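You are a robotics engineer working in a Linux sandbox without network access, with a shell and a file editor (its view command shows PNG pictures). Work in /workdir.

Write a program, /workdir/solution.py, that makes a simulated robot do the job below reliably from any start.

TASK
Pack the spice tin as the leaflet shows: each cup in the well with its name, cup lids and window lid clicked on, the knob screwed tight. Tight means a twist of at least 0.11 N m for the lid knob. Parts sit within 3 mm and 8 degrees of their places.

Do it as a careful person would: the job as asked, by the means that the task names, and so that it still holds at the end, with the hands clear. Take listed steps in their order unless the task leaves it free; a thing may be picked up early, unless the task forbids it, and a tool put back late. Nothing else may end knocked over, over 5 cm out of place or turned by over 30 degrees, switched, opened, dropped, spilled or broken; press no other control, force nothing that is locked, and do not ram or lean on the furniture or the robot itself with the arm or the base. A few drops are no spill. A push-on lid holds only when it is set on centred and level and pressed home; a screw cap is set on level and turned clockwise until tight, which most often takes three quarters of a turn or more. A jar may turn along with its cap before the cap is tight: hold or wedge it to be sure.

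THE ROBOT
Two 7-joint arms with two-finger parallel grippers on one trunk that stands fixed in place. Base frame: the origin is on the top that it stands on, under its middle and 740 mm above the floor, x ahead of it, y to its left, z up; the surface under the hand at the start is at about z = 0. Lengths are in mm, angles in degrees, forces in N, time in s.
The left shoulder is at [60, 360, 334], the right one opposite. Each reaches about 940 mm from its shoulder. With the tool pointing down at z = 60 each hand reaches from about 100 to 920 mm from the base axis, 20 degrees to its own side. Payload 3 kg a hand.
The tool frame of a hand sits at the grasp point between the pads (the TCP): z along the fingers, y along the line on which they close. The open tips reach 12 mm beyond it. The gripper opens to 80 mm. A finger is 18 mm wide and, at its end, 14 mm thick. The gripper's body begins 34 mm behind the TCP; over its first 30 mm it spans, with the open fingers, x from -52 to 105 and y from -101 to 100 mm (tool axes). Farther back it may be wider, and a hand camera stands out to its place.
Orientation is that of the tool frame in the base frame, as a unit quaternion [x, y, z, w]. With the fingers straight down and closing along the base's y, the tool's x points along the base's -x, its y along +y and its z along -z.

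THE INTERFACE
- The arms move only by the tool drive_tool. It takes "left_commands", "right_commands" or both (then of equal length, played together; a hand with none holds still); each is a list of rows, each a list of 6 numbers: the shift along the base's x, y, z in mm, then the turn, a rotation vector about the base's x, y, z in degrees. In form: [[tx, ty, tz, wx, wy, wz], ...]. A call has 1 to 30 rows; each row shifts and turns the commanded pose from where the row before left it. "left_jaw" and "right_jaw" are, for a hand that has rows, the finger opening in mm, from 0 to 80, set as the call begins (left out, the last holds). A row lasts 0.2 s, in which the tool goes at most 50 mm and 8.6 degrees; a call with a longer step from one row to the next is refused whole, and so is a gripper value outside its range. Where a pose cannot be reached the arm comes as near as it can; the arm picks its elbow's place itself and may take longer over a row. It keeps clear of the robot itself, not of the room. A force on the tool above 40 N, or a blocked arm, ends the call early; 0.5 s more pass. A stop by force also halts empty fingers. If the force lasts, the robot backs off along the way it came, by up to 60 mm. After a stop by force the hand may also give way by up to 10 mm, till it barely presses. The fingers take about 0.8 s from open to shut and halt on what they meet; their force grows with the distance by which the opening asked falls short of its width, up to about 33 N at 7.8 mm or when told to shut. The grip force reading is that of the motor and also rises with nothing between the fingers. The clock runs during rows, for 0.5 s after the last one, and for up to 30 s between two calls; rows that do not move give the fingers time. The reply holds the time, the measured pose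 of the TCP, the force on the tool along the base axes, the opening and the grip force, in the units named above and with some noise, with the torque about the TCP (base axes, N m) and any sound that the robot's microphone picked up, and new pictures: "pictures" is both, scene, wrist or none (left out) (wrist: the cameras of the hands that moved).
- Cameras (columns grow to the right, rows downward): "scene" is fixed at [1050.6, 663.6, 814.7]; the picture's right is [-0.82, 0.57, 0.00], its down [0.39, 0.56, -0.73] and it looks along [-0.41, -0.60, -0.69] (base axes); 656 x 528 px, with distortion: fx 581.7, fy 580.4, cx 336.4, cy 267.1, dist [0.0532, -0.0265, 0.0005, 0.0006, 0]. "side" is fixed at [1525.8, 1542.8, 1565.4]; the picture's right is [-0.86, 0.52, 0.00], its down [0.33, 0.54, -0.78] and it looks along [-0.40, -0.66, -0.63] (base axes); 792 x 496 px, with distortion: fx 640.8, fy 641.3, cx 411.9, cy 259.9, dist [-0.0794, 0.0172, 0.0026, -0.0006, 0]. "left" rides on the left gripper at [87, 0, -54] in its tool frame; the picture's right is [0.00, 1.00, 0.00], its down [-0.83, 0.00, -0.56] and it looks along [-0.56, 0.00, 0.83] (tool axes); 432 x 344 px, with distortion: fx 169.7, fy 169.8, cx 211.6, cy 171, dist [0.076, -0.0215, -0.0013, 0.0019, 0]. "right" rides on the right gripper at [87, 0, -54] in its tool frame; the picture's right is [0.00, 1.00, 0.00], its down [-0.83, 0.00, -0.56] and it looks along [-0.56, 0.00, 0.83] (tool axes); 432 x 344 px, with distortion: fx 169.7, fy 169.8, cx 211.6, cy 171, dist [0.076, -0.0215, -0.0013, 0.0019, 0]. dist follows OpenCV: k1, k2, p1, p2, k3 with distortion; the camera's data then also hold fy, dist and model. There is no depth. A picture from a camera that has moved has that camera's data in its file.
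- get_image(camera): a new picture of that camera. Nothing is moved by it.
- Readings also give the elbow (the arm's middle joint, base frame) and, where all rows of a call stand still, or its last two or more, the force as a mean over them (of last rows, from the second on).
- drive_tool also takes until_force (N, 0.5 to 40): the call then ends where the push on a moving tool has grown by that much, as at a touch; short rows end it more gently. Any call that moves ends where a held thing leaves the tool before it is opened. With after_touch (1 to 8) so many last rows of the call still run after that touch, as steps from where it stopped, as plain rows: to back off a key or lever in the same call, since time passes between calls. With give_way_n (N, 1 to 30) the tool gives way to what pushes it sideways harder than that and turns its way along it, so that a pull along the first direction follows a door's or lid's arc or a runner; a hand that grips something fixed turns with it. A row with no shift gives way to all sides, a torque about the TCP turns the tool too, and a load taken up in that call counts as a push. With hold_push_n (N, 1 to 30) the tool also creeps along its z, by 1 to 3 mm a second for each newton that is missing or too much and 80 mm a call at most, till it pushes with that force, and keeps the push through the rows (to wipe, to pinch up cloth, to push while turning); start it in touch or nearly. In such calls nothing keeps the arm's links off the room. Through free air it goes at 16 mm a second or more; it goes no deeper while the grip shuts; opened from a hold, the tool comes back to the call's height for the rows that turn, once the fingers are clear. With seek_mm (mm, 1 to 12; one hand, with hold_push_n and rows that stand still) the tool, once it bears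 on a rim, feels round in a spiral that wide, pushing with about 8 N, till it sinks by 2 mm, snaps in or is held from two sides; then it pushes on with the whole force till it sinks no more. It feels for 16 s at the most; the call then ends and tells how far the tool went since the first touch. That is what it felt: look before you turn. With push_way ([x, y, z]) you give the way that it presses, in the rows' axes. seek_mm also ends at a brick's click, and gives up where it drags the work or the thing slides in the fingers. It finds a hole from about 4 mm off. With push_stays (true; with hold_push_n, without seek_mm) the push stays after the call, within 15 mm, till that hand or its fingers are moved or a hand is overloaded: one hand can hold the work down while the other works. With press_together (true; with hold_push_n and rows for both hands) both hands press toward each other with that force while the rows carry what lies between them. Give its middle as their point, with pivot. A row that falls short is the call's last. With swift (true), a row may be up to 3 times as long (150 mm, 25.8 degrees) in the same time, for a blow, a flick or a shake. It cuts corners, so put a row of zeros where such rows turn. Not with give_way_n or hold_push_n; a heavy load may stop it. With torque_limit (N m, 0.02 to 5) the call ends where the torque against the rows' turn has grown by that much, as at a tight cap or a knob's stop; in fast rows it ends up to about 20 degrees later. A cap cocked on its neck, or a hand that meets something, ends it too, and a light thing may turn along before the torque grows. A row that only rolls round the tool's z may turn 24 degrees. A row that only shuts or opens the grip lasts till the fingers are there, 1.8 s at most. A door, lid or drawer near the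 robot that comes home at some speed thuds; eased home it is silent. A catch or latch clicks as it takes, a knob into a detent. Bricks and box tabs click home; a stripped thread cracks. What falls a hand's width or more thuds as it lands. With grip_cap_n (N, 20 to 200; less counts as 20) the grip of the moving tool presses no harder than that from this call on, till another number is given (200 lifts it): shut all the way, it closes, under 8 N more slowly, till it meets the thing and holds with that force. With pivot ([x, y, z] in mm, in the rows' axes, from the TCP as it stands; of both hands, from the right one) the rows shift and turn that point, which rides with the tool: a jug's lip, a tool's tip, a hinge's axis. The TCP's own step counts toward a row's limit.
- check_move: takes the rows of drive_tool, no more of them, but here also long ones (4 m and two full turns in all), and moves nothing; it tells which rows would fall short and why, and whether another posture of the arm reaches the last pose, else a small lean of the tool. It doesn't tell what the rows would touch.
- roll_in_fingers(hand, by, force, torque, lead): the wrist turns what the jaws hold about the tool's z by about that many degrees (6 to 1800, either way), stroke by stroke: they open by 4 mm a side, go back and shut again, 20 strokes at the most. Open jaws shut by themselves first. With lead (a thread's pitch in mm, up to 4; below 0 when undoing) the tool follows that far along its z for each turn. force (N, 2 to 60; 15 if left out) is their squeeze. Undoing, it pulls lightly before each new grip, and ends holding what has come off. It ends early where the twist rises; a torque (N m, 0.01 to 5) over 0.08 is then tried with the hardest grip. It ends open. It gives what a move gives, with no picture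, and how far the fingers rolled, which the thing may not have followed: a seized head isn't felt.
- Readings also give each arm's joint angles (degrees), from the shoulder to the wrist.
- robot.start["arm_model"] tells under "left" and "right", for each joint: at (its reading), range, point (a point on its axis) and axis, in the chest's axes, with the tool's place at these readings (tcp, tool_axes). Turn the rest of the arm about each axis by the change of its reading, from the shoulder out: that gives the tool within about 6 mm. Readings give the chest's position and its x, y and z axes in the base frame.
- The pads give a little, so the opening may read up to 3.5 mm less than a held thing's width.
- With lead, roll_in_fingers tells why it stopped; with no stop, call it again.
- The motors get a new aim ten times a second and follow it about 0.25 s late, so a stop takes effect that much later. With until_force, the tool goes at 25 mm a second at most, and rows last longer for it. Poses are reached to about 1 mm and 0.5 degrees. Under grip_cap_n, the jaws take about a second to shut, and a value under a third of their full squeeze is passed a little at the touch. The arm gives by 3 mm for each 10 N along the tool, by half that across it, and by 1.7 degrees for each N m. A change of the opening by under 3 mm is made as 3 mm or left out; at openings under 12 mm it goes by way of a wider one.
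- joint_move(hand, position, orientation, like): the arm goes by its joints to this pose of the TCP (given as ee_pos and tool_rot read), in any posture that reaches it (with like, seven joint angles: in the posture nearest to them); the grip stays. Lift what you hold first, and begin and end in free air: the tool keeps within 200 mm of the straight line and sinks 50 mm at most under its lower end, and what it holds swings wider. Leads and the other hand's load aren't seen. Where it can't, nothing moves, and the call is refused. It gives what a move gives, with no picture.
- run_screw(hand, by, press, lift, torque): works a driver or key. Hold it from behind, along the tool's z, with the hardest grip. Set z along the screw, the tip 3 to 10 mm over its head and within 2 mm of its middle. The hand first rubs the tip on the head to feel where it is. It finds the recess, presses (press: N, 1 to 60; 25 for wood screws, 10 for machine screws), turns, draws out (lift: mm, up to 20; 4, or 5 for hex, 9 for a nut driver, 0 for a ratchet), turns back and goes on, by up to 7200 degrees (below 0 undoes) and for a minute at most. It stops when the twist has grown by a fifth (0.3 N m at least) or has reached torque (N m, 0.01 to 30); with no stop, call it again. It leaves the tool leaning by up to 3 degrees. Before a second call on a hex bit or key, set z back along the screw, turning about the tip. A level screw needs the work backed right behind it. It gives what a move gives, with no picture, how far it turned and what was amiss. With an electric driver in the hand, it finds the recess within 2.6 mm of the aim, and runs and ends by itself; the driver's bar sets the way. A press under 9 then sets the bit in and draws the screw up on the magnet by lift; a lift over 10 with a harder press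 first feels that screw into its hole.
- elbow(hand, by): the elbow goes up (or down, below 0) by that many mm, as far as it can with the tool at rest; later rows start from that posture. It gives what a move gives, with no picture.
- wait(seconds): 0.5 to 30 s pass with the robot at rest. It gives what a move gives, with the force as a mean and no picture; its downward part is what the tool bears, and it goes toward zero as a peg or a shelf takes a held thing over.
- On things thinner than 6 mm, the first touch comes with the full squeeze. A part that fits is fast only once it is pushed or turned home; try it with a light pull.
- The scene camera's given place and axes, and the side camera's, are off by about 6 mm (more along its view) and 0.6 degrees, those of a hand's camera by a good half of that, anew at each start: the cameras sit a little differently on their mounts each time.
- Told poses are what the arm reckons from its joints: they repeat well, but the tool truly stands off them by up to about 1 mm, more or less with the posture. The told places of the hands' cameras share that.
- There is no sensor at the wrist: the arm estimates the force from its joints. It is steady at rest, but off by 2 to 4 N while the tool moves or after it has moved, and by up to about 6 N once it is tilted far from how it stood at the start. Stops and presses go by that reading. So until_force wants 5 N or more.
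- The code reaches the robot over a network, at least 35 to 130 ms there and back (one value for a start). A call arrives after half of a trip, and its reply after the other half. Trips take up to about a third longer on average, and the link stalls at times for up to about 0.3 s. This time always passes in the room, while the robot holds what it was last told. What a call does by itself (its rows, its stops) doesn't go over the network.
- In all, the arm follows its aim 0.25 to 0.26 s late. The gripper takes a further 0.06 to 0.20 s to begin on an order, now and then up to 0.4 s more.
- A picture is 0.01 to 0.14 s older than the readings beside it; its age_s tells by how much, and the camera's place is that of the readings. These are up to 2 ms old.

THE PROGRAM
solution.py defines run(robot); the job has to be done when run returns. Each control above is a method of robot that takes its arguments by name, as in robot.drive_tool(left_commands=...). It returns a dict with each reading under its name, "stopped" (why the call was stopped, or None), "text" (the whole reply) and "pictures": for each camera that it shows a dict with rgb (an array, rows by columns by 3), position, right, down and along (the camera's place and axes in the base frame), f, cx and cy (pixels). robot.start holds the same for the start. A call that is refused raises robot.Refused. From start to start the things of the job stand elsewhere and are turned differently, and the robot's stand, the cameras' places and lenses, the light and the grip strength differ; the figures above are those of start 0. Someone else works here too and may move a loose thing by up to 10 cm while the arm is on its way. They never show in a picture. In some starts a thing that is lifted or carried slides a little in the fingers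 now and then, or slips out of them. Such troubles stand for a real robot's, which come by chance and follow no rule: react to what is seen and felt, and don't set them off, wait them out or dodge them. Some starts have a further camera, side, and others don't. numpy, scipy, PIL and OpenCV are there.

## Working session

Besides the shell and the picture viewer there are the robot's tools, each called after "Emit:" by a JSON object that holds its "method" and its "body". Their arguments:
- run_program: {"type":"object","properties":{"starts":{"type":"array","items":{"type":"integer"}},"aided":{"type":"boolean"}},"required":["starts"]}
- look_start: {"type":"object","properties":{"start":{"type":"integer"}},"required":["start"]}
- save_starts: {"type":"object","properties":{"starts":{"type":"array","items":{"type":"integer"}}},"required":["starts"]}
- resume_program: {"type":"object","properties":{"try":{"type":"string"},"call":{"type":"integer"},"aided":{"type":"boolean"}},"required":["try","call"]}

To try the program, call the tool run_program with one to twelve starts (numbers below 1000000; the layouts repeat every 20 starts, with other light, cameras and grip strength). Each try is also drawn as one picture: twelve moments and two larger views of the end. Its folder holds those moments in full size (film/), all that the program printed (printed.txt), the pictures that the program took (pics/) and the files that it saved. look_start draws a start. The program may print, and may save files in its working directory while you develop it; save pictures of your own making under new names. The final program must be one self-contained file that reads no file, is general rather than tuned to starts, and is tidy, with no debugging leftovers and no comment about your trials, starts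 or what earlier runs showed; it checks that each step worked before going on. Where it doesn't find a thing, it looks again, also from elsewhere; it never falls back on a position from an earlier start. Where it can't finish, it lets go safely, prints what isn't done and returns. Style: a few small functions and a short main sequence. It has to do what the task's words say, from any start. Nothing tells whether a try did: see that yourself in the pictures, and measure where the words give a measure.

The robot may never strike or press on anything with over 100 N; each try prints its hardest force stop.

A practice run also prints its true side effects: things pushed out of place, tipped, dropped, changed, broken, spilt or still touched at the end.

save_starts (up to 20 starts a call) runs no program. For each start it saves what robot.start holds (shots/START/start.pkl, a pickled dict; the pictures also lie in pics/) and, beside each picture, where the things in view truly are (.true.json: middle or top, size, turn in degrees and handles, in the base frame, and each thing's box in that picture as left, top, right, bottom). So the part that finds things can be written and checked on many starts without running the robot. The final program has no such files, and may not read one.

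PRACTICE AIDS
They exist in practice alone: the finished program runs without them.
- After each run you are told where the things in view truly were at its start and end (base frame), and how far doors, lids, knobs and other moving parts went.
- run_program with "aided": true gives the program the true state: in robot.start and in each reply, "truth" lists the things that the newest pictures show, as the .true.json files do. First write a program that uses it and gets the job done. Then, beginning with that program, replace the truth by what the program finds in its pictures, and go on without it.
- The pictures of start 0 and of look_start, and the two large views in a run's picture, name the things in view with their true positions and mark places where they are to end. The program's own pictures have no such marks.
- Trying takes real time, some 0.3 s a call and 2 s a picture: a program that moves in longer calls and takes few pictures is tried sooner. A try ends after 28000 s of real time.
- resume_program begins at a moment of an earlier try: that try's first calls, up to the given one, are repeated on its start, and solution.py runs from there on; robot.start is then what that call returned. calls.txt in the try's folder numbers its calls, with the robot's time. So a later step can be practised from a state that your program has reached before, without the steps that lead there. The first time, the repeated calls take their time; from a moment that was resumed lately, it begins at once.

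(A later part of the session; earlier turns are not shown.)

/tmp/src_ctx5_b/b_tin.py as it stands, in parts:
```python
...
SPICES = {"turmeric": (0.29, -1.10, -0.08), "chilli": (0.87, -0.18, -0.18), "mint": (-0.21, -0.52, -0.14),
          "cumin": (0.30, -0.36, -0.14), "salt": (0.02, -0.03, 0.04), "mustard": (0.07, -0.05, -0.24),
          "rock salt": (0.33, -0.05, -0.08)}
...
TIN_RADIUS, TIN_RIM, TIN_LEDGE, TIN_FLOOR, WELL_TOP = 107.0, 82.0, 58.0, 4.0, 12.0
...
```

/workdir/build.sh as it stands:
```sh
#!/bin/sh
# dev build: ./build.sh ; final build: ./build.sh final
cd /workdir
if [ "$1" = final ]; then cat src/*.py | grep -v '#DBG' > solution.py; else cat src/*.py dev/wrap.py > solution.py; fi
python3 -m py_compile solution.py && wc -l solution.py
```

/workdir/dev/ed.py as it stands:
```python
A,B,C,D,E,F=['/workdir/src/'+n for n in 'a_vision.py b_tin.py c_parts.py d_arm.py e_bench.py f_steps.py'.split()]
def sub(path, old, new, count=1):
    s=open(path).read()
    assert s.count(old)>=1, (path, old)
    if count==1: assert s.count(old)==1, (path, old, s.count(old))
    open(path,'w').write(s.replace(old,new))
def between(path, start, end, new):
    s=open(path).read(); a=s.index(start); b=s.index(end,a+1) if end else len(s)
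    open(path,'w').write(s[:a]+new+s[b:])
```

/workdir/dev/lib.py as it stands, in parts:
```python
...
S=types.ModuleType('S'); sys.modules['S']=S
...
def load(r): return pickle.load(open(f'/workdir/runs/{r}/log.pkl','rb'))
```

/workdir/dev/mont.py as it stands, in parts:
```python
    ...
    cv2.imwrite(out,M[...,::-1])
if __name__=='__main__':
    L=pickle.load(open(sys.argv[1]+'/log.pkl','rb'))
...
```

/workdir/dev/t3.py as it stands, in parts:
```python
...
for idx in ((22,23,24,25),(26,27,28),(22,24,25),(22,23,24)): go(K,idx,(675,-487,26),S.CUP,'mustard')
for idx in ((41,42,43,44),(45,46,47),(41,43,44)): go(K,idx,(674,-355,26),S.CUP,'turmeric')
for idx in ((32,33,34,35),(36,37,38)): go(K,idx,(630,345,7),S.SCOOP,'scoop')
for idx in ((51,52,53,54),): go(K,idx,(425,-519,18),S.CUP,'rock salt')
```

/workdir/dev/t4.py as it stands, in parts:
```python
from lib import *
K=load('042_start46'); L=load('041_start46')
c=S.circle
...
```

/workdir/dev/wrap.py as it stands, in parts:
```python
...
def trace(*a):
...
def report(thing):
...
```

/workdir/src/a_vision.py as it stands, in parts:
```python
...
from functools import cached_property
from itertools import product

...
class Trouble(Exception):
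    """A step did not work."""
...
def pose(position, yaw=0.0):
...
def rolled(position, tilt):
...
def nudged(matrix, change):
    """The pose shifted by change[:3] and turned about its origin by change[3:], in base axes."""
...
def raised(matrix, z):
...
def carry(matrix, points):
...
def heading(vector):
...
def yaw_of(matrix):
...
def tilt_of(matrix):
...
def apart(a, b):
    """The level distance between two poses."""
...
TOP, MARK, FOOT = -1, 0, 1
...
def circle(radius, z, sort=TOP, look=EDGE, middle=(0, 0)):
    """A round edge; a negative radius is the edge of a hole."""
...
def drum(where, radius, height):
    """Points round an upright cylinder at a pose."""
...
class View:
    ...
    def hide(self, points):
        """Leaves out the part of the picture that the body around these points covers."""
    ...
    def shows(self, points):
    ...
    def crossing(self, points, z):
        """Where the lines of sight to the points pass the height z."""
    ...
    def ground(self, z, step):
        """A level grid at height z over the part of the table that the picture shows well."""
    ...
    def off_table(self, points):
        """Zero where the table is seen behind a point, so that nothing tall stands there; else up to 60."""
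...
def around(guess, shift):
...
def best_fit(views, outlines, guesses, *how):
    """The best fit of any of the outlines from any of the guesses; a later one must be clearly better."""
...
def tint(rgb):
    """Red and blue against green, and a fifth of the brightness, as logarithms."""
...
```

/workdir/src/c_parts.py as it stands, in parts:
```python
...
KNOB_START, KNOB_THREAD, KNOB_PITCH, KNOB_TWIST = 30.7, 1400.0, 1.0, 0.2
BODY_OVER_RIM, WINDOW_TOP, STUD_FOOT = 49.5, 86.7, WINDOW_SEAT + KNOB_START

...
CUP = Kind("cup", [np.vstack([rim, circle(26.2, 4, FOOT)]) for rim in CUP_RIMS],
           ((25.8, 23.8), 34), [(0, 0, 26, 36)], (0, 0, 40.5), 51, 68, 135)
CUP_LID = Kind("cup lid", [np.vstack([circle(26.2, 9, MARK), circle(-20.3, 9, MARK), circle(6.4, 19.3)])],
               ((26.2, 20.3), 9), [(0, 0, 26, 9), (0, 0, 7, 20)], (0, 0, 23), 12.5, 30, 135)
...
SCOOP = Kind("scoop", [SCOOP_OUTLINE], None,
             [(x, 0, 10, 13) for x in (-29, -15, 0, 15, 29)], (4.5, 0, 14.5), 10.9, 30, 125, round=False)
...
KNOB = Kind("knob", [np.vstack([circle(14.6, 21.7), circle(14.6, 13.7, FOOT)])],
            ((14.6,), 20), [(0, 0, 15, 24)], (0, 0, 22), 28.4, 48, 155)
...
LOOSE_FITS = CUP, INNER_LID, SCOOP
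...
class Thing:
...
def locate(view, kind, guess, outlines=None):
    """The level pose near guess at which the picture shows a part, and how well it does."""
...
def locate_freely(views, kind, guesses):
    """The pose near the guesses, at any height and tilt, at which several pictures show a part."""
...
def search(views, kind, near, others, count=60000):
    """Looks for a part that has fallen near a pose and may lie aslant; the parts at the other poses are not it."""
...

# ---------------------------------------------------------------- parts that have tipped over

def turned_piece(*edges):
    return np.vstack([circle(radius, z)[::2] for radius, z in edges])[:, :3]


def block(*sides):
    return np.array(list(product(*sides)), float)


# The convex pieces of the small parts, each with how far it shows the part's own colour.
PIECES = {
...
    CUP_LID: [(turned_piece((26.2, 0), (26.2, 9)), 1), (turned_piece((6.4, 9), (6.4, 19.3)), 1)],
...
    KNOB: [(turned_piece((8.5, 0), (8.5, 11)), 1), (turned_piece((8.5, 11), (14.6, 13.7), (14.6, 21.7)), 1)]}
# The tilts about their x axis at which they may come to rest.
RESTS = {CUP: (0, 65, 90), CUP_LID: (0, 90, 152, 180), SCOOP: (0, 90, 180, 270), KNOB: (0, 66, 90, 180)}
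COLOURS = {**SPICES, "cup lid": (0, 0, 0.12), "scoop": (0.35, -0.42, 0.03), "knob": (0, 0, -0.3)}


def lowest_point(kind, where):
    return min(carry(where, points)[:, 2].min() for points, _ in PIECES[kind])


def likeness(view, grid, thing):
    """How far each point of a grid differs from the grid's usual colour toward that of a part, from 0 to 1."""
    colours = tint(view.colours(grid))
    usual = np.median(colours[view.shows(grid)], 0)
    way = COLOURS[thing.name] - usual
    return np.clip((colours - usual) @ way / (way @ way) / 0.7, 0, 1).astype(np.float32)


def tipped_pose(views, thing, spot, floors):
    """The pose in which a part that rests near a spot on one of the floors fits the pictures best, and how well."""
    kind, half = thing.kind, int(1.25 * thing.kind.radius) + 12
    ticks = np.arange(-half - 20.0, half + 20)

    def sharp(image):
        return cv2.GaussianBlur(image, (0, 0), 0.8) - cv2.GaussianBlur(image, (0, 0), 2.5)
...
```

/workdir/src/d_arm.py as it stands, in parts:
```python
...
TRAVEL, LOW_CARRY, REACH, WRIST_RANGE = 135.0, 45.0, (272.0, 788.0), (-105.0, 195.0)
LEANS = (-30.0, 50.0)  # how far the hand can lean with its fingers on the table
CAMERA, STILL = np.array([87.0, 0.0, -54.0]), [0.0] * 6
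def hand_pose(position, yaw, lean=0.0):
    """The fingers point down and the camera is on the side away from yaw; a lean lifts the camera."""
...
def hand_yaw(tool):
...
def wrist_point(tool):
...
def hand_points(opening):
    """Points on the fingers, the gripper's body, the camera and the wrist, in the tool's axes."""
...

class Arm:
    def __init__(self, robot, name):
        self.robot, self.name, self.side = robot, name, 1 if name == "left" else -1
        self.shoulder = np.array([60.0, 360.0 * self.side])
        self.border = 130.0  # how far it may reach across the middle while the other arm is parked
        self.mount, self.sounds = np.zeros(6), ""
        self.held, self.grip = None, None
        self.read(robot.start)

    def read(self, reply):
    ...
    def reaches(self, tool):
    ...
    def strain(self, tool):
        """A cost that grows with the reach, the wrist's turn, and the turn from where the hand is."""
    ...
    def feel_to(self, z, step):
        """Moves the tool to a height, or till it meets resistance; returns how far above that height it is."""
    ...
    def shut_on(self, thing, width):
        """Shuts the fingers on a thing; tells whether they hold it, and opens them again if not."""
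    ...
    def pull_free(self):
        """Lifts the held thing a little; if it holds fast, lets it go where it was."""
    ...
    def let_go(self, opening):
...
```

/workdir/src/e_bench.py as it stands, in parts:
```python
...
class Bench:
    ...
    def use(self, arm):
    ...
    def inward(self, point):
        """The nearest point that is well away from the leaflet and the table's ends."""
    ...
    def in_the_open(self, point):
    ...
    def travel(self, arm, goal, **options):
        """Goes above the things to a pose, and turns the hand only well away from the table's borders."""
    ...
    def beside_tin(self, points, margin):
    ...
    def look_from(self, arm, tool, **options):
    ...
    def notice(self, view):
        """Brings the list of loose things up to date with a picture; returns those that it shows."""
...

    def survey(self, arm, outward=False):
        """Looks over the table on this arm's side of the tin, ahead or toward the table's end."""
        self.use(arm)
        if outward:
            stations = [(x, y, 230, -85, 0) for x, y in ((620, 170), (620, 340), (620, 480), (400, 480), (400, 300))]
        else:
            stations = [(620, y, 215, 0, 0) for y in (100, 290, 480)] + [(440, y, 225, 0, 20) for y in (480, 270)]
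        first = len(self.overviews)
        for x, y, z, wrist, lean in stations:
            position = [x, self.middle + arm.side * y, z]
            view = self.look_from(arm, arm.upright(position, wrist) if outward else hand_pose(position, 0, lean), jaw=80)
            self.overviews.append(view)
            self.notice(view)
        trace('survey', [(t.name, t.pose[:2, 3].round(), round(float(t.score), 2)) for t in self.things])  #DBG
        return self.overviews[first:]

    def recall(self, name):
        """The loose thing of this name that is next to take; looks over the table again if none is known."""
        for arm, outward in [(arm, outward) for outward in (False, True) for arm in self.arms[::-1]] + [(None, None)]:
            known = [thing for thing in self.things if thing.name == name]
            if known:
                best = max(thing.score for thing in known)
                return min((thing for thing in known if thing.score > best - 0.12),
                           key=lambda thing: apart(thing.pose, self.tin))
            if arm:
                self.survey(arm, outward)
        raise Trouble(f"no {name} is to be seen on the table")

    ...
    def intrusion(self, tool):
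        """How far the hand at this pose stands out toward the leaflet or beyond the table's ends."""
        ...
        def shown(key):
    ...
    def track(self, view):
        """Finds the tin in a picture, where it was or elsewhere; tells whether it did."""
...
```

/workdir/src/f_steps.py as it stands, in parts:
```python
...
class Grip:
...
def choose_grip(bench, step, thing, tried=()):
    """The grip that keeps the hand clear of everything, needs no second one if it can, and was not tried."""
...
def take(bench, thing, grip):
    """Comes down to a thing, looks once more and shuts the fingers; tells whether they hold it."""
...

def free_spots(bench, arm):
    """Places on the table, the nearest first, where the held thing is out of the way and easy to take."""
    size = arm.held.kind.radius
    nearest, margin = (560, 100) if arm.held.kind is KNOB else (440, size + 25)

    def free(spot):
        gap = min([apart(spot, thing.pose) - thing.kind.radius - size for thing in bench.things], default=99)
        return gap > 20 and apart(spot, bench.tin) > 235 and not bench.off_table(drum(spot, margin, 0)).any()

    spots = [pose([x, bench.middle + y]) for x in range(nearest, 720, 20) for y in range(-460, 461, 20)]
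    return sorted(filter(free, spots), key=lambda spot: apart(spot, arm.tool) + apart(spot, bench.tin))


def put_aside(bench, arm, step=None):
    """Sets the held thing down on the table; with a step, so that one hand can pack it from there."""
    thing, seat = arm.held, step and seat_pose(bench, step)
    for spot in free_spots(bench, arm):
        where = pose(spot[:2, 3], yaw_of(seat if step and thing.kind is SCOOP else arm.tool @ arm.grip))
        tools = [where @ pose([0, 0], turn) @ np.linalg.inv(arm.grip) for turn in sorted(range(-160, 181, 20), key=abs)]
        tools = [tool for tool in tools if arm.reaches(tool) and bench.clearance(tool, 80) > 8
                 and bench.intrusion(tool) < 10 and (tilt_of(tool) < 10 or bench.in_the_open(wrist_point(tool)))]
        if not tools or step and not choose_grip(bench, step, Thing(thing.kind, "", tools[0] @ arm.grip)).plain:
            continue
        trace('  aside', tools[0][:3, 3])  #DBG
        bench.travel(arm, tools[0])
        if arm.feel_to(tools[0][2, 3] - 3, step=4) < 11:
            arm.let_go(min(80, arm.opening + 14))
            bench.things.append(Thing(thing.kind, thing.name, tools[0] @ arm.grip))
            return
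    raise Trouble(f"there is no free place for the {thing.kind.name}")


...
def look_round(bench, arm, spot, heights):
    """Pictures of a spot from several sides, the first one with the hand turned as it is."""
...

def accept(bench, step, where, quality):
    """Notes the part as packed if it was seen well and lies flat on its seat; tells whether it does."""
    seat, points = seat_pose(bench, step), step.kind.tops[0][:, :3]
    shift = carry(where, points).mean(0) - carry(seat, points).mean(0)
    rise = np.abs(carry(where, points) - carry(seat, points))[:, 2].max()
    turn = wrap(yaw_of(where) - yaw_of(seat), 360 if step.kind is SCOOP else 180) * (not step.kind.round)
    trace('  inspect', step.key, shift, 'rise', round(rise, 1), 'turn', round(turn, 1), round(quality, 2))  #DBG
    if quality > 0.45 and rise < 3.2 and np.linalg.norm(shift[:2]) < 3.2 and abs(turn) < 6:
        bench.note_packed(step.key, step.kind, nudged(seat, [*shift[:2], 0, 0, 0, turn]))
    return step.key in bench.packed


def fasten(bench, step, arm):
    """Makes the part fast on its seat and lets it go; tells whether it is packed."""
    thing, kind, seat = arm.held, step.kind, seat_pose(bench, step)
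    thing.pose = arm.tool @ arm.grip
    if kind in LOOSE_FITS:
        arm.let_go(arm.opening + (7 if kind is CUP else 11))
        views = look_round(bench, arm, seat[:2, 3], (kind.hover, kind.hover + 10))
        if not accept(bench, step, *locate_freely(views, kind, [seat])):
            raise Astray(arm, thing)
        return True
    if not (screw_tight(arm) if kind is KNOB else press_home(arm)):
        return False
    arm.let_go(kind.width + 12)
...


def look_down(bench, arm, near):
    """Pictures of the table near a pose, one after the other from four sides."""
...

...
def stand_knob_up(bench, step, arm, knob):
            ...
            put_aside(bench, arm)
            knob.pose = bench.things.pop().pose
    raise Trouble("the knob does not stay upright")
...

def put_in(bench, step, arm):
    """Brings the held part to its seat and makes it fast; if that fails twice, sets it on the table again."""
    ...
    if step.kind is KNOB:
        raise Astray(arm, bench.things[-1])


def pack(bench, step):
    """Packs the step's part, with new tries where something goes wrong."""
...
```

```bash
cd /workdir/dev && cat > t.py <<'E'
from ed import *
between(C,'# ---------------------------------------------------------------- parts that have tipped over',None,'''# ---------------------------------------------------------------- parts that have tipped over

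def turned_piece(*edges):
    return np.vstack([circle(radius, z)[::2] for radius, z in edges])[:, :3]


def block(*sides):
    return np.array(list(product(*sides)), float)


# The convex pieces of the small parts, each with how far it shows the part's own colour.
PIECES = {
    CUP: [(turned_piece((24, 0)), 0), (turned_piece((25, 0), (26.2, 4)), 0.3), (turned_piece((26.2, 4), (26.2, 30.3)), 1),
          (turned_piece((26, 30.3), (25.7, 36)), 0.3), (turned_piece((23, 36)), 1)],
    CUP_LID: [(turned_piece((22, 0), (26.2, 9)), 1), (turned_piece((6.4, 9), (6.4, 19.5)), 1)],
    SCOOP: [(block((-37, -10), (-8.8, 8.8), (0, 12.8)), 1), (block((-10, 37.5), (-5.8, 5.8), (0, 12.3)), 1)],
    KNOB: [(turned_piece((8.5, 0), (8.5, 11)), 1), (turned_piece((8.5, 11), (14.6, 13.7), (14.6, 21.7)), 1)]}
RESTING_TILTS = {CUP: (0, 65, 90, 180), SCOOP: (0, 90, 180, 270), KNOB: (0, 66, 90, 180)}
COLOURS = {**SPICES, "scoop": (0.35, -0.42, 0.03), "knob": (0, 0, -0.25)}
LID_ON_ITS_BACK = np.vstack([circle(26.2, 12, MARK), circle(-20, 19.6, MARK), circle(6.8, 11, MARK)])


def lowest_point(kind, where):
    return min(carry(where, points)[:, 2].min() for points, _ in PIECES[kind])


def either_way_up(view, lid):
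    """The pose of a cup lid seen on the table, turned over if it looks more like one on its back."""
    where, quality = best_fit([view], [LID_ON_ITS_BACK], around(lid, 3))
    return where @ rolled([0, 0, 19.5], 180) if quality > locate(view, CUP_LID, lid)[1] + 0.08 else lid


def hollowness(views, scoop):
    """How much darker than the handle a scoop's bowl looks in the pictures that face its open side."""
    def brightness(view, xs):
        return np.percentile(5 * tint(view.colours(carry(scoop, block(xs, (-3, 0, 3), (12.3,)))))[:, 2], 30)

    ways = [view.eye - scoop[:3, 3] for view in views]
    facing = [view for view, way in zip(views, ways) if way @ scoop[:3, 2] > 0.25 * np.linalg.norm(way)]
    return np.mean([brightness(view, (0, 8, 16, 24)) - brightness(view, (-28, -24, -20, -16)) for view in facing] or [HOLLOW])


def likeness(view, grid, thing):
    """How far each point of a grid differs from its surroundings toward the colour of a part, from 0 to 1."""
    colours = view.colours(grid)
    usual = tint(cv2.medianBlur(colours.astype(np.uint8), 101))
    way = COLOURS[thing.name] - usual
    share = ((tint(colours) - usual) * way).sum(-1) / np.maximum((way * way).sum(-1), 0.03)
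    return np.clip(share / 0.7, 0, 1).astype(np.float32)


def patches(view, thing, z):
    """The middles of the patches at a height that have about the colour and the size of a part."""
    grid, kind = view.ground(z, 1.0), thing.kind
    alike = ((likeness(view, grid, thing) > 0.6) & view.shows(grid)).astype(np.uint8)
    count, blobs, stats, _ = cv2.connectedComponentsWithStats(cv2.morphologyEx(alike, cv2.MORPH_OPEN, np.ones((7, 7))))
    return [grid[blobs == blob][:, :2].mean(0) for blob in range(1, count)
            if stats[blob, cv2.CC_STAT_AREA] > 350 and stats[blob, 2:4].max() < 2 * kind.radius + kind.height]


def tipped_pose(views, thing, spot, floors, window):
    """The pose, within a window round a spot and on one of the floors, in which a part fits the pictures best."""
    kind, half = thing.kind, int(1.25 * thing.kind.radius) + 12
    ticks = np.arange(-half - window, half + window)

    def sharp(image):
        return cv2.GaussianBlur(image, (0, 0), 0.8) - cv2.GaussianBlur(image, (0, 0), 2.8)

    def shape(view, where, level):
        image, toward = np.zeros((2 * half, 2 * half), np.uint8), (view.eye - where[:3, 3]) @ where[:3, :3]
        for points, shade in sorted(PIECES[kind], key=lambda piece: piece[0].mean(0) @ toward):
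            corners = 8 * (view.crossing(carry(where, points), level) - spot + half)
            cv2.fillConvexPoly(image, cv2.convexHull(corners.astype(np.int32)), 255 * shade, cv2.LINE_AA, 3)
        return sharp(image.astype(np.float32))

    fits = []
    for floor in floors:
        level = floor + kind.height / 2
        grid = np.dstack([*np.meshgrid(spot[0] + ticks, spot[1] + ticks), np.full((len(ticks),) * 2, level)])
        images = [sharp(likeness(view, grid, thing)) for view in views]
        for tilt, yaw in product(RESTING_TILTS[kind], range(0, 360, 6)):
            if kind.round and tilt % 180 == 0 and (yaw or len(floors) > 1):
                continue
            where = pose(spot, yaw) @ rolled([0, 0, 0], tilt) @ pose([0, 0, -kind.height / 2])
            where[2, 3] += floor - lowest_point(kind, where)
            match = np.mean([cv2.matchTemplate(image, shape(view, where, level), cv2.TM_CCORR_NORMED)
                             for view, image in zip(views, images)], axis=0)
            _, quality, _, corner = cv2.minMaxLoc(match)
            fits.append((nudged(where, [*(np.array(corner) - window), 0]), quality))
    if kind is SCOOP:
        fits = [(where, quality * (1 + min(hollowness(views, where), 0.8) / 2)) for where, quality in fits]
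    _LAST_FITS[:] = fits  #DBG
    return max(fits, key=lambda result: result[1])
_LAST_FITS = []  #DBG
''')
sub(C,'BODY_OVER_RIM, WINDOW_TOP','HOLLOW = 0.28  # how much darker than its handle the open bowl of a scoop looks at the least\nBODY_OVER_RIM, WINDOW_TOP')
sub(D,'LEANS = (-30.0, 50.0)  # how far the hand can lean with its fingers on the table','LEANS = (-48, -30, -15, 0, 25, 40, 50, 58)  # with which the hand takes and sets down what has tipped over')
sub(D,'class Arm:','''def lowest_level(lean):
    """The least height of the TCP at which a leaning hand is clear of the table."""
    return 2.5 - carry(hand_pose([0, 0, 0], 0, lean), hand_points(60))[:, 2].min()


class Arm:''')
between(F,'def free_spots(','def put_aside','''def free_spots(bench, arm):
    """Places on the table, near and roomy ones first, where the held thing is out of the way and easy to take."""
    size = arm.held.kind.radius
    nearest, margin = (560, 100) if arm.held.kind is KNOB else (440, size + 25)

    def room(spot):
        return min([apart(spot, thing.pose) - thing.kind.radius - size for thing in bench.things] + [45])

    def free(spot):
        return room(spot) > 20 and apart(spot, bench.tin) > 235 and not bench.off_table(drum(spot, margin, 0)).any()

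    spots = [pose([x, bench.middle + y]) for x in range(nearest, 730, 20) for y in range(-460, 461, 20)]
    return sorted(filter(free, spots), key=lambda spot: apart(spot, arm.tool) + apart(spot, bench.tin) - 10 * room(spot))


''')
sub(F,'''def accept(bench, step, where, quality):
    """Notes the part as packed if it was seen well and lies flat on its seat; tells whether it does."""''','''def accept(bench, step, views, where, quality):
    """Notes the part as packed if it was seen well and lies on its seat the right way up; tells whether it does."""''')
sub(F,'''    if quality > 0.45 and rise < 3.2 and np.linalg.norm(shift[:2]) < 3.2 and abs(turn) < 6:''','''    if step.kind is SCOOP: trace('  hollow', [round(float(hollowness([view], where)), 2) for view in views])  #DBG
    if step.kind is SCOOP and hollowness(views, where) < HOLLOW:
        return False
    if quality > 0.45 and rise < 3.2 and np.linalg.norm(shift[:2]) < 3.2 and abs(turn) < 6:''')
sub(F,'accept(bench, step, *locate_freely(views, kind, [seat]))','accept(bench, step, views, *locate_freely(views, kind, [seat]))')
put_in=open(F).read(); put_in=put_in[put_in.index('def put_in('):put_in.index('def pack(')].replace('bench.things[-1]','bench.things.pop()')
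between(F,'def look_down(','def pack(',put_in+'''# ---------------------------------------------------------------- what has gone astray

def look_down(bench, arm, near):
    """Pictures of the table near a pose, one after the other from four sides."""
    spot = np.clip(near[:2, 3], [430, bench.middle - 450], [700, bench.middle + 450])
    for wrist, z in ((0, 210), (80, 190), (160, 190), (-80, 190)):
        yield bench.look_from(bench.use(arm), arm.upright([*spot, z], wrist), jaw=80)


def look_across(bench, arm, spot):
    """Slanting pictures of a spot from all round."""
    views = []
    for wrist in (-90, 0, 90, 180):
        tool = arm.upright(spot[:3, 3] + [0, 0, 125], wrist) @ pose([40, 0])
        tool[:2, 3] = bench.inward(tool[:2, 3])
        if arm.reaches(tool):
            views.append(bench.look_from(bench.use(arm), tool, jaw=80))
    return [view for view in views if view.shows(drum(spot, 20, 20)).all()]


def find_standing(bench, step, arm, thing):
    """The pose of a fallen part that stands on the table, or of a cup lid on its back there; else None."""
    known = [other for other in bench.things if other.name == thing.name]
    for view in look_down(bench, arm, thing.pose):
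        report(thing)  #DBG
        for new in bench.notice(view):
            if new.name == thing.name and all(apart(new.pose, other.pose) > 15 for other in known):
                bench.things.remove(new)
                if thing.kind is not SCOOP or hollowness([view], new.pose) > HOLLOW:
                    return either_way_up(view, new.pose) if thing.kind is CUP_LID else new.pose
    return None


def find_aslant(bench, step, arm, thing):
    """The pose of a part that has fallen into the tin or onto another, or None; notes it if it is on its seat."""
    bench.use(arm).rise(step.kind.hover)
    arm.let_go(80)
    views = look_round(bench, arm, thing.pose[:2, 3], [step.kind.hover + 20] * 3)
    if not views:
        return None
    report(thing)  #DBG
    bench.track(views[0])
    others = [bench.tin @ other.pose for other in bench.packed.values() if other.kind is thing.kind]
    where, quality = search(views, thing.kind, thing.pose, others + [other.pose for other in bench.things])
    trace('FOUND', where[:3, 3], 'tilt', round(tilt_of(where)), round(quality, 2))  #DBG
    if quality < 0.58 or thing.kind is SCOOP and where[2, 3] < 8:
        return None
    if thing.kind in LOOSE_FITS:
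        accept(bench, step, views, where, quality)
    return where


def spots_in(bench, view, thing):
    """The places on the table, the window lid or its stud where a picture shows an unknown thing like this part."""
    for other in bench.things:
        view.hide(drum(other.pose, 10 if other.kind is SCOOP else other.kind.radius, other.kind.height))
    floors = [(0, TIN_RADIUS + 5, np.inf)] + [(WINDOW_TOP, 15, TIN_RADIUS), (STUD_FOOT, 0, 10)] * (thing.kind is KNOB)
    for floor, inner, outer in floors:
        for middle in patches(view, thing, floor + thing.kind.height / 2):
            spot = pose([*middle, floor])
            on_table = (view.off_table(drum(spot, thing.kind.radius + 15, 0)) == 0).mean() > 0.4
            if inner <= apart(spot, bench.tin) < outer and (floor or on_table):
                yield spot, [floor], 20


def resting_places(bench, arm, thing):
    """Where a tipped part may lie: near where it fell, in or on the tin, and all over the table."""
    for view in look_down(bench, arm, thing.pose):
        yield from spots_in(bench, view, thing)
    if thing.kind is CUP:
        yield bench.tin, range(4, 48, 4), 80
    for view in chain(look_down(bench, arm, bench.tin), *(bench.overview(other) for other in bench.arms)):
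        yield from spots_in(bench, view, thing)


def find_tipped(bench, step, arm, thing):
    """The pose of a cup, a scoop or the knob, however it lies, or None."""
    tried = []
    for spot, floors, window in resting_places(bench, arm, thing) if thing.kind in RESTING_TILTS else ():
        if all(np.abs(spot - other).max() > 12 for other in tried):
            tried.append(spot)
            nearest = min(bench.arms, key=lambda other: apart(spot, pose(other.shoulder)) - 99 * (other is arm))
            views = look_across(bench, nearest, spot)
            where, quality = tipped_pose(views, thing, spot[:2, 3], floors, window) if views else (None, 0)
            report(thing)  #DBG
            trace('TIPPED', spot[:3, 3], len(views), where is not None and (carry(where, np.array([0, 0, thing.kind.height / 2])), where[:3, 2]), round(quality, 2))  #DBG
            if quality > 0.28:
                return where
    return None


def find_astray(bench, step, arm, thing, doubtful):
    """The pose of a part that has gone astray; doubtful tells that the last one found gave no grip."""
    if thing.kind is KNOB:
        finders = [find_tipped]
    elif doubtful:
        finders = [find_standing, find_tipped, find_aslant]
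    elif bench.beside_tin(thing.pose[:2, 3], 0):
        finders = [find_standing, find_aslant, find_tipped]
    else:
        finders = [find_aslant, find_standing, find_tipped]
    for finder in finders:
        where = finder(bench, step, arm, thing)
        if where is not None:
            return where
    raise Trouble(f"the {thing.kind.name} that went astray is not to be found")


def tipped_holds(thing):
    """The poses of the tool that can hold a tipped part, each with its lean and the width between the fingers."""
    kind, axis = thing.kind, thing.pose[:3, 2]
    height, back, width = {CUP: (18, 6, CUP.width), CUP_LID: (7, 6, 51), SCOOP: (6.5, 9, 75),
                           KNOB: (-4.5, 0, 17) if axis[2] < -0.9 else (21, 0, KNOB.width)}[kind]
    if kind is SCOOP:
        yaws = yaw_of(thing.pose) + np.array([90, 270])
    else:
        yaws = heading(axis) + np.arange(0, 360, 180 if abs(axis[2]) < 0.9 else 15)
    holds = list(product(yaws, LEANS, [back], [width]))
    if kind is CUP and abs(axis[2]) < 0.2:
        holds += product(yaws + 90, [0], (6, 14, 21), [CUP.height])
    for yaw, lean, back, width in holds:
        tool = hand_pose(carry(thing.pose, np.array([0, 0, height])), yaw, lean) @ pose([0, 0, -back])
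        rise = max(lowest_point(kind, thing.pose) + lowest_level(lean) - tool[2, 3], 0)
        if rise < 10:
            yield nudged(tool, [0, 0, rise]), lean, width


def best_set_down(thing, tool, leans):
    """The cost of the lean that sets a part held so down most upright, and the tool's pose over its spot."""
    choices = []
    for lean in leans:
        where = hand_pose([0, 0, 0], 0, lean) @ np.linalg.inv(tool) @ thing.pose
        tilt, height = np.degrees(np.arccos(np.clip(where[2, 2], -1, 1))), -lowest_point(thing.kind, where)
        drop = max(lowest_level(lean) - height, 0)
        choices.append((2 * max(tilt, 10) + 2 * drop + abs(lean) / 5, hand_pose([0, 0, height + drop], 0, lean)))
    return min(choices, key=lambda choice: choice[0])


def righting_grip(bench, thing):
    """The grip from which leaning the hand best rights a tipped part, and the tool's pose that sets it down."""
    choices, unsure = [], thing.kind is CUP and not bench.beside_tin(thing.pose[:2, 3], 0)
    for tool, lean, width in tipped_holds(thing):
        opening = min(80, width + 14)
        clearance = bench.clearance(tool, opening)
        cost, last = best_set_down(thing, tool, [lean] if unsure else LEANS)
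        cost += abs(lean) / 5 + 4 * bench.intrusion(tool) - 5 * min(clearance, 10)
        cost += 300 * (lean != 0 and not bench.in_the_open(wrist_point(tool)))
        cost += sum(5 * old.blame for old in bench.tried if np.abs(old.tool - tool)[:3, :3].max() < 0.3
                    and apart(old.tool, tool) < 5)
        choices += [(cost + arm.strain(tool), Grip(arm, tool, opening, width, False), last)
                    for arm in bench.arms if arm.reaches(tool) and clearance > 1]
    if not choices:
        raise Trouble(f"no hand can get at the fallen {thing.kind.name}")
    return min(choices, key=lambda choice: choice[0])[1:]


def take_tipped(bench, thing):
    """Tries to take a tipped part; returns the arm, which reckons that it holds it as it is to be set down."""
    grip, last = righting_grip(bench, thing)
    bench.tried.append(grip)
    arm = bench.use(grip.arm)
    trace('  right', arm.name, grip.tool[:3, 3], 'yaw', round(hand_yaw(grip.tool)), 'lean', round(tilt_of(grip.tool)), round(tilt_of(last)), last[2, 3], grip.width)  #DBG
    bench.travel(arm, grip.tool, jaw=grip.opening)
    arm.go(nudged(grip.tool, [0, 0, thing.kind.radius + 20]), step=14, within=0.7)
    arm.grip = np.linalg.inv(last)
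    if arm.feel_to(grip.tool[2, 3], step=3.5) < 2:
        arm.shut_on(thing, grip.width)
    return arm


def take_aslant(bench, step, thing):
    """Tries to take a part that lies in the tin or on another; returns the arm."""
    grip = choose_grip(bench, step, thing, bench.tried)
    bench.tried.append(grip)
    bench.travel(bench.use(grip.arm), raised(grip.tool, step.kind.hover + 10), jaw=grip.opening)
    take(bench, thing, grip)
    return grip.arm


def recover(bench, step, arm, thing):
    """Sees to it that a part that has gone astray sits on its seat or stands on the table."""
    misses = 0
    for _ in range(10):
        thing.pose = find_astray(bench, step, arm, thing, doubtful=misses % 3 == 2)
        upright = thing.pose[2, 2] > 0.7
        if step.key in bench.packed:
            return
        if thing.pose[2, 2] > 0.99 and thing.pose[2, 3] < 3:
            bench.things.append(thing)
            return
        ordinary = upright and thing.kind is not KNOB
        arm = take_aslant(bench, step, thing) if ordinary else take_tipped(bench, thing)
        misses = 0 if arm.held else misses + 1
        if arm.held:
            if thing.kind is KNOB and upright and thing.pose[2, 3] > WINDOW_TOP + 5 and fasten(bench, step, arm):
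                return
            arm.pull_free()
            put_aside(bench, arm, step if ordinary else None)
            thing = bench.things.pop()
    raise Trouble(f"the {thing.kind.name} that went astray could not be stood up")


# ---------------------------------------------------------------- the job

''')
sub(A,'from itertools import product','from itertools import chain, product')
between(E,'    def survey(','    def recall','''    def overview(self, arm, outward=False):
        """Pictures of the table on this arm's side of the tin, ahead or toward the table's end."""
        if outward:
            stations = [(x, y, 230, -85, 0) for x, y in ((620, 170), (620, 340), (620, 480), (400, 480), (400, 300))]
        else:
            stations = [(620, y, 215, 0, 0) for y in (100, 290, 480)] + [(440, y, 225, 0, 20) for y in (480, 270)]
        for x, y, z, wrist, lean in stations:
            position = [x, self.middle + arm.side * y, z]
            tool = arm.upright(position, wrist) if outward else hand_pose(position, 0, lean)
            yield self.look_from(self.use(arm), tool, jaw=80)

    def survey(self, arm, outward=False):
        for view in self.overview(arm, outward):
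            self.overviews.append(view)
            self.notice(view)
        trace('survey', [(t.name, t.pose[:2, 3].round(), round(float(t.score), 2)) for t in self.things])  #DBG

''')
E
python3 t.py && cd .. && ./build.sh && cat > dev/t2.py <<'E'
from lib import *
def go(LL,idx,c,kind,name,floors=(0,),window=20,off=(5,-4),n=2):
    V=[view(LL[i],LL[i]['mount']) for i in idx]; t=time.time()
    S.tipped_pose(V,S.Thing(kind,name,None),np.array([c[0]+off[0],c[1]+off[1]],float),floors,window)
    print(name,idx,c,round(time.time()-t,1),end=': '); shown=[]
    for w,q in sorted(S._LAST_FITS,key=lambda r:-r[1]):
        if any(w[:3,2]@o[:3,2]>0.93 and (kind.round or w[:3,0]@o[:3,0]>0.9) for o in shown): continue
        shown.append(w); print(' ',S.carry(w,np.array([0,0,kind.height/2])).round(),w[:3,2].round(1),round(S.yaw_of(w)),round(q,2),end=' |')
        if len(shown)>=n: break
    print()
if __name__=='__main__':
    L=load('041_start46'); M=load('040_start46'); N=load('040_start50'); K=load('042_start46')
    for idx in ((13,14,15,16),(17,18,19)): go(L,idx,(634,-468,26),S.CUP,'mustard')
    for idx in ((22,23,24,25),(26,27,28),(22,24,25)): go(K,idx,(675,-487,26),S.CUP,'mustard')
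    for idx in ((41,42,43,44),(45,46,47)): go(K,idx,(674,-355,26),S.CUP,'turmeric')
    go(K,(51,52,53,54),(425,-519,18),S.CUP,'rock salt')
    for idx in ((47,48,49),(43,44,45,46)): go(M,idx,(701,-183,31),S.CUP,'salt')
    go(L,(36,37,38,39),(503,-85,30),S.CUP,'cumin',range(4,48,4),80,(40,30),3)
    go(L,(36,37,38,39),(503,-85,30),S.CUP,'mint',range(4,48,4),80,(0,0),3)
    go(N,(104,105),(708,-211,9),S.SCOOP,'scoop',n=3)
    for idx in ((32,33,34,35),(36,37,38)): go(K,idx,(630,345,7),S.SCOOP,'scoop',n=3)
    for LL,idx,kind,name in ((L,(12,),S.CUP,'mustard'),(K,(21,),S.CUP,'mustard'),(K,(40,),S.CUP,'turmeric'),(M,(43,44,45,46),S.CUP,'salt'),(N,(104,),S.SCOOP,'scoop')):
        for i in idx: print(name,i,np.round(S.patches(view(LL[i],LL[i]['mount']),S.Thing(kind,name,None),kind.height/2)).tolist())
    for LL,idx,c in ((L,(13,14,15),(634,-468)),(K,(41,42,43),(674,-355)),(L,(36,37,38),(503,-85)),(L,(37,38,39),(503,-85))):
        w,q=S.search([view(LL[i],LL[i]['mount']) for i in idx],S.CUP,S.pose(c),[S.pose(p) for p in ([688,-381],[732,-282],[682,-596],[698,-175])]); print('search',idx,w[:3,3],S.tilt_of(w),q)
E
python3 dev/t2.py; grep -h "KNOB " runs/03*_start44/trace.txt | head -40 | cut -c1-170; ls runs/03*/log.pkl
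```

```text
1753 solution.py
mustard (13, 14, 15, 16) (634, -468, 26) 0.5:   [ 633. -468.   26.] [-1.  0.  0.] -90 0.43 |  [ 635. -468.   26.] [ 1. -0.  0.] 90 0.31 |
mustard (17, 18, 19) (634, -468, 26) 0.4:   [ 633. -468.   26.] [-1.  0.  0.] -90 0.46 |  [ 635. -468.   26.] [ 1. -0.  0.] 90 0.33 |
mustard (22, 23, 24, 25) (675, -487, 26) 0.5:   [ 674. -486.   26.] [-1.  0.  0.] -90 0.43 |  [ 675. -486.   26.] [ 1. -0.  0.] 90 0.37 |
mustard (26, 27, 28) (675, -487, 26) 0.4:   [ 674. -487.   26.] [-1.  0.  0.] -90 0.52 |  [ 676. -487.   26.] [ 1. -0.  0.] 90 0.39 |
mustard (22, 24, 25) (675, -487, 26) 0.4:   [ 673. -486.   26.] [-1.  0.  0.] -90 0.38 |  [ 675. -486.   26.] [ 1. -0.  0.] 90 0.35 |
turmeric (41, 42, 43, 44) (674, -355, 26) 0.5:   [ 671. -354.   26.] [-1.  0.  0.] -90 0.43 |  [ 677. -353.   26.] [1.  0.1 0. ] 96 0.3 |
turmeric (45, 46, 47) (674, -355, 26) 0.4:   [ 673. -353.   26.] [-1.  -0.1  0. ] -84 0.52 |  [ 675. -353.   26.] [1.  0.1 0. ] 96 0.46 |
rock salt (51, 52, 53, 54) (425, -519, 18) 0.5:   [ 424. -518.   18.] [0. 0. 1.] 0 0.78 |  [ 425. -519.   18.] [ 0. -0. -1.] 0 0.45 |
salt (47, 48, 49) (701, -183, 31) 0.4:   [ 700. -182.   30.] [-0.4  0.8  0.4] -156 0.52 |  [ 699. -183.   30.] [-0.3 -0.9  0.4] -18 0.21 |
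salt (43, 44, 45, 46) (701, -183, 31) 0.5:   [ 700. -182.   30.] [-0.4  0.8  0.4] -156 0.6 |  [ 701. -179.   26.] [-0.2  1.   0. ] -168 0.21 |
cumin (36, 37, 38, 39) (503, -85, 30) 4.3:   [507. -84.  34.] [0.7 0.5 0.4] 126 0.2 |  [494. -93.  30.] [0.7 0.7 0. ] 132 0.18 |  [498.  13.  74.] [0.  0.9 0.4] 180 0.14 |
mint (36, 37, 38, 39) (503, -85, 30) 4.4:   [510. -84.  30.] [0.7 0.7 0. ] 132 0.14 |  [510. -87.  30.] [ 0.6 -0.8  0. ] 36 0.13 |  [ 542. -126.   38.] [-0.7  0.6  0.4] -132 0.13 |
scoop (104, 105) (708, -211, 9) 0.7:   [ 707. -211.    9.] [-1.   0.1 -0. ] 84 0.82 |  [ 708. -210.    9.] [ 1.  -0.1 -0. ] -96 0.72 |  [ 708. -211.    9.] [ 1.  -0.1  0. ] 84 0.7 |
scoop (32, 33, 34, 35) (630, 345, 7) 1.4:   [630. 344.   6.] [0. 0. 1.] 72 0.7 |  [630. 344.   6.] [ 0. -0. -1.] 72 0.57 |  [631. 344.   6.] [-0.  0. -1.] -114 0.5 |
scoop (36, 37, 38) (630, 345, 7) 1.0:   [630. 344.   6.] [0. 0. 1.] 72 0.63 |  [630. 344.   6.] [ 0. -0. -1.] 72 0.52 |  [631. 345.   9.] [ 0.9 -0.4 -0. ] -114 0.51 |
mustard 12 [[749.0, -704.0], [683.0, -599.0], [579.0, -519.0], [830.0, -519.0], [640.0, -471.0], [549.0, -441.0], [667.0, -393.0], [698.0, -375.0], [715.0, -299.0], [655.0, -272.0], [685.0, -205.0]]
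mustard 21 [[751.0, -704.0], [682.0, -599.0], [860.0, -532.0], [579.0, -519.0], [680.0, -491.0], [669.0, -398.0], [604.0, -361.0], [695.0, -373.0], [718.0, -302.0], [657.0, -273.0], [730.0, -265.0], [610.0, -259.0]]
turmeric 40 [[676.0, -571.0], [686.0, -354.0]]
salt 43 [[753.0, -429.0], [657.0, -261.0], [716.0, -191.0], [699.0, -170.0], [650.0, 17.0]]
salt 44 [[627.0, -295.0], [685.0, -292.0], [662.0, -257.0], [703.0, -178.0], [474.0, -88.0], [537.0, -49.0]]
salt 45 [[563.0, -373.0], [664.0, -258.0], [495.0, -265.0], [695.0, -184.0], [409.0, -183.0], [434.0, -74.0], [513.0, -50.0], [657.0, 18.0], [799.0, 9.0]]
salt 46 [[761.0, -462.0], [445.0, -438.0], [452.0, -355.0], [559.0, -374.0], [472.0, -273.0], [658.0, -256.0], [717.0, -207.0], [479.0, -212.0], [484.0, -174.0], [698.0, -177.0], [524.0, -147.0]]
scoop 104 [[709.0, -212.0], [539.0, -53.0], [597.0, -5.0]]
search (13, 14, 15) [ 686.04 -381.77    2.27] 3.160606090041902 0.9310344827586207
search (41, 42, 43) [ 730.42 -282.11    2.13] 2.6440093588415374 0.863013698630137
search (36, 37, 38) [555.51 -93.03  80.51] 27.874712760654383 0.47863247863247865
search (37, 38, 39) [ 502.86 -156.44   -2.99] 8.485892408295435 0.4334763948497854
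[43 p15 1047s] KNOB [ 629.2 -304.5    0. ] (array([ 633.8, -301.6,   21.7]), array([ 0.,  0., -1.])) 0.76
[61 p19 1080s] KNOB [ 608.4 -302.2    0. ] (array([ 613.1, -289.8,    7.8]), array([-0.3, -0.9,  0.4])) 0.78
[81 p23 1114s] KNOB [ 594.5 -323.8    0. ] (array([ 599.5, -311.3,    7.8]), array([-0.3, -0.9,  0.4])) 0.79
[99 p27 1148s] KNOB [ 578.5 -311.7    0. ] (array([ 583.6, -300.8,    7.8]), array([-0.4, -0.8,  0.4])) 0.81
[117 p31 1181s] KNOB [ 577.3 -309.1    0. ] (array([ 580.9, -295.1,    7.8]), array([-0.2, -0.9,  0.4])) 0.71
[135 p35 1213s] KNOB [ 577.5 -309.7    0. ] (array([ 578.9, -308. ,   21.7]), array([ 0.,  0., -1.])) 0.78
[45 p15 1048s] KNOB [ 634.1 -311.2    0. ] (array([ 641.6, -306.7,   21.7]), array([ 0.,  0., -1.])) 0.58
[63 p19 1082s] KNOB [ 634.  -326.8    0. ] (array([ 643. , -313.7,   14.6]), array([-0.5, -0.9,  0. ])) 0.66
[81 p23 1116s] KNOB [ 622.4 -303.9    0. ] (array([ 626.9, -300.9,    0. ]), array([0., 0., 1.])) 0.8
[105 p29 1154s] KNOB [ 658.3 -326.1    0. ] (array([ 663.3, -324.6,   21.7]), array([ 0.,  0., -1.])) 0.63
[122 p33 1186s] KNOB [ 628.7 -302.3    0. ] (array([ 637.2, -289.7,   14.6]), array([-0.5, -0.9,  0. ])) 0.65
[140 p37 1219s] KNOB [ 616.9 -288.3    0. ] (array([ 621.9, -284.8,    0. ]), array([0., 0., 1.])) 0.79
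[48 p16 1052s] KNOB [539.4 -63.4  86.7] (array([537.9, -64.4,  86.7]), array([0., 0., 1.])) 0.51
[67 p20 1090s] KNOB [678.3  53.    0. ] (array([681.3,  53.5,   0. ]), array([0., 0., 1.])) 0.78
[92 p26 1134s] KNOB [ 462.  -154.5   86.7] (array([ 465. , -155. ,  108.4]), array([ 0.,  0., -1.])) 0.55
[111 p30 1175s] KNOB [ 494.4 -318.7    0. ] (array([ 484.3, -324.2,   14.6]), array([0.9, 0.5, 0. ])) 0.56
[123 p34 1196s] KNOB [ 494.6 -318.4    0. ] (array([ 484. , -324.4,   14.6]), array([0.9, 0.5, 0. ])) 0.56
[135 p38 1218s] KNOB [ 495.  -318.4    0. ] (array([ 484.4, -324.4,   14.6]), array([0.9, 0.5, 0. ])) 0.55
[150 p42 1242s] KNOB [ 494.9 -318.5    0. ] (array([ 484.2, -324.5,   14.6]), array([0.9, 0.5, 0. ])) 0.56
[164 p46 1265s] KNOB [ 495.3 -318.4    0. ] (array([ 484.2, -324.4,   14.6]), array([0.9, 0.5, 0. ])) 0.56
[43 p15 1044s] KNOB [ 475.2 -114.8   86.7] (array([ 482.2, -108.3,  108.4]), array([ 0.,  0., -1.])) 0.36
[51 p19 1055s] KNOB [ 480.8 -113.1   86.7] (array([ 482.8, -108.6,  108.4]), array([ 0.,  0., -1.])) 0.36
[60 p23 1071s] KNOB [ 482.6 -110.1   86.7] (array([ 482.1, -108.1,  108.4]), array([ 0.,  0., -1.])) 0.4
[68 p27 1084s] KNOB [ 473.9 -108.3   86.7] (array([ 482.4, -108.8,  108.4]), array([ 0.,  0., -1.])) 0.39
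[76 p31 1096s] KNOB [627.9 -69.2   0. ] (array([634.2, -80.2,   7.8]), array([0.2, 0.9, 0.4])) 0.14
[86 p36 1110s] KNOB [ 484.2 -108.6   86.7] (array([ 482.2, -108.1,  108.4]), array([ 0.,  0., -1.])) 0.4
[94 p40 1123s] KNOB [ 479.1 -108.2   86.7] (array([ 482.6, -109.2,  108.4]), array([ 0.,  0., -1.])) 0.37
[43 p15 1047s] KNOB [ 480.1 -135.6   86.7] (array([ 473.2, -144.7,   94.5]), array([0.5, 0.8, 0.4])) 0.74
[46 p15 1049s] KNOB [ 480.6 -115.6   86.7] (array([ 488.1, -109.1,  108.4]), array([ 0.,  0., -1.])) 0.45
[66 p19 1088s] KNOB [ 648.7 -253.9    0. ] (array([ 640.8, -261.8,   14.6]), array([0.7, 0.7, 0. ])) 0.6
[87 p23 1124s] KNOB [ 653.1 -253.8    0. ] (array([ 658.1, -250.3,    0. ]), array([0., 0., 1.])) 0.76
[110 p29 1158s] KNOB [626.6 -67.2   0. ] (array([603.7, -38.1,  14.6]), array([ 0.2, -1. ,  0. ])) 0.12
[116 p32 1167s] KNOB [541.9 -76.3  86.7] (array([541.4, -66.3, 108.4]), array([ 0.,  0., -1.])) 0.55
[136 p36 1204s] KNOB [683.7  70.3   0. ] (array([678.7,  59.2,  14.6]), array([0.5, 0.9, 0. ])) 0.62
[157 p40 1252s] KNOB [670.9  74.5   0. ] (array([675.4,  77.5,   0. ]), array([0., 0., 1.])) 0.82
[180 p46 1291s] KNOB [494.8 -97.5  86.7] (array([485.1, -72.7, 101.3]), array([ 0.4, -0.9,  0. ])) 0.2
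[186 p49 1299s] KNOB [488.2 -89.8 102.7] (array([488.7, -84.3, 102.7]), array([0., 0., 1.])) 0.61
[44 p15 1050s] KNOB [ 542.2 -316.8    0. ] (array([ 543.7, -314.8,   21.7]), array([ 0.,  0., -1.])) 0.6
[61 p19 1083s] KNOB [ 524.  -337.7    0. ] (array([ 538.1, -329.7,   14.6]), array([-0.9, -0.5,  0. ])) 0.69
[79 p23 1117s] KNOB [ 521.7 -326.4    0. ] (array([ 526.2, -323.4,    0. ]), array([0., 0., 1.])) 0.79
runs/030_start44/log.pkl
runs/031_start44/log.pkl
runs/032_start44/log.pkl
runs/033_start44/log.pkl
runs/034_start44/log.pkl
runs/035_start44/log.pkl
runs/036_start44/log.pkl
runs/037_start44/log.pkl
runs/038_start44/log.pkl
runs/039_start44/log.pkl
```

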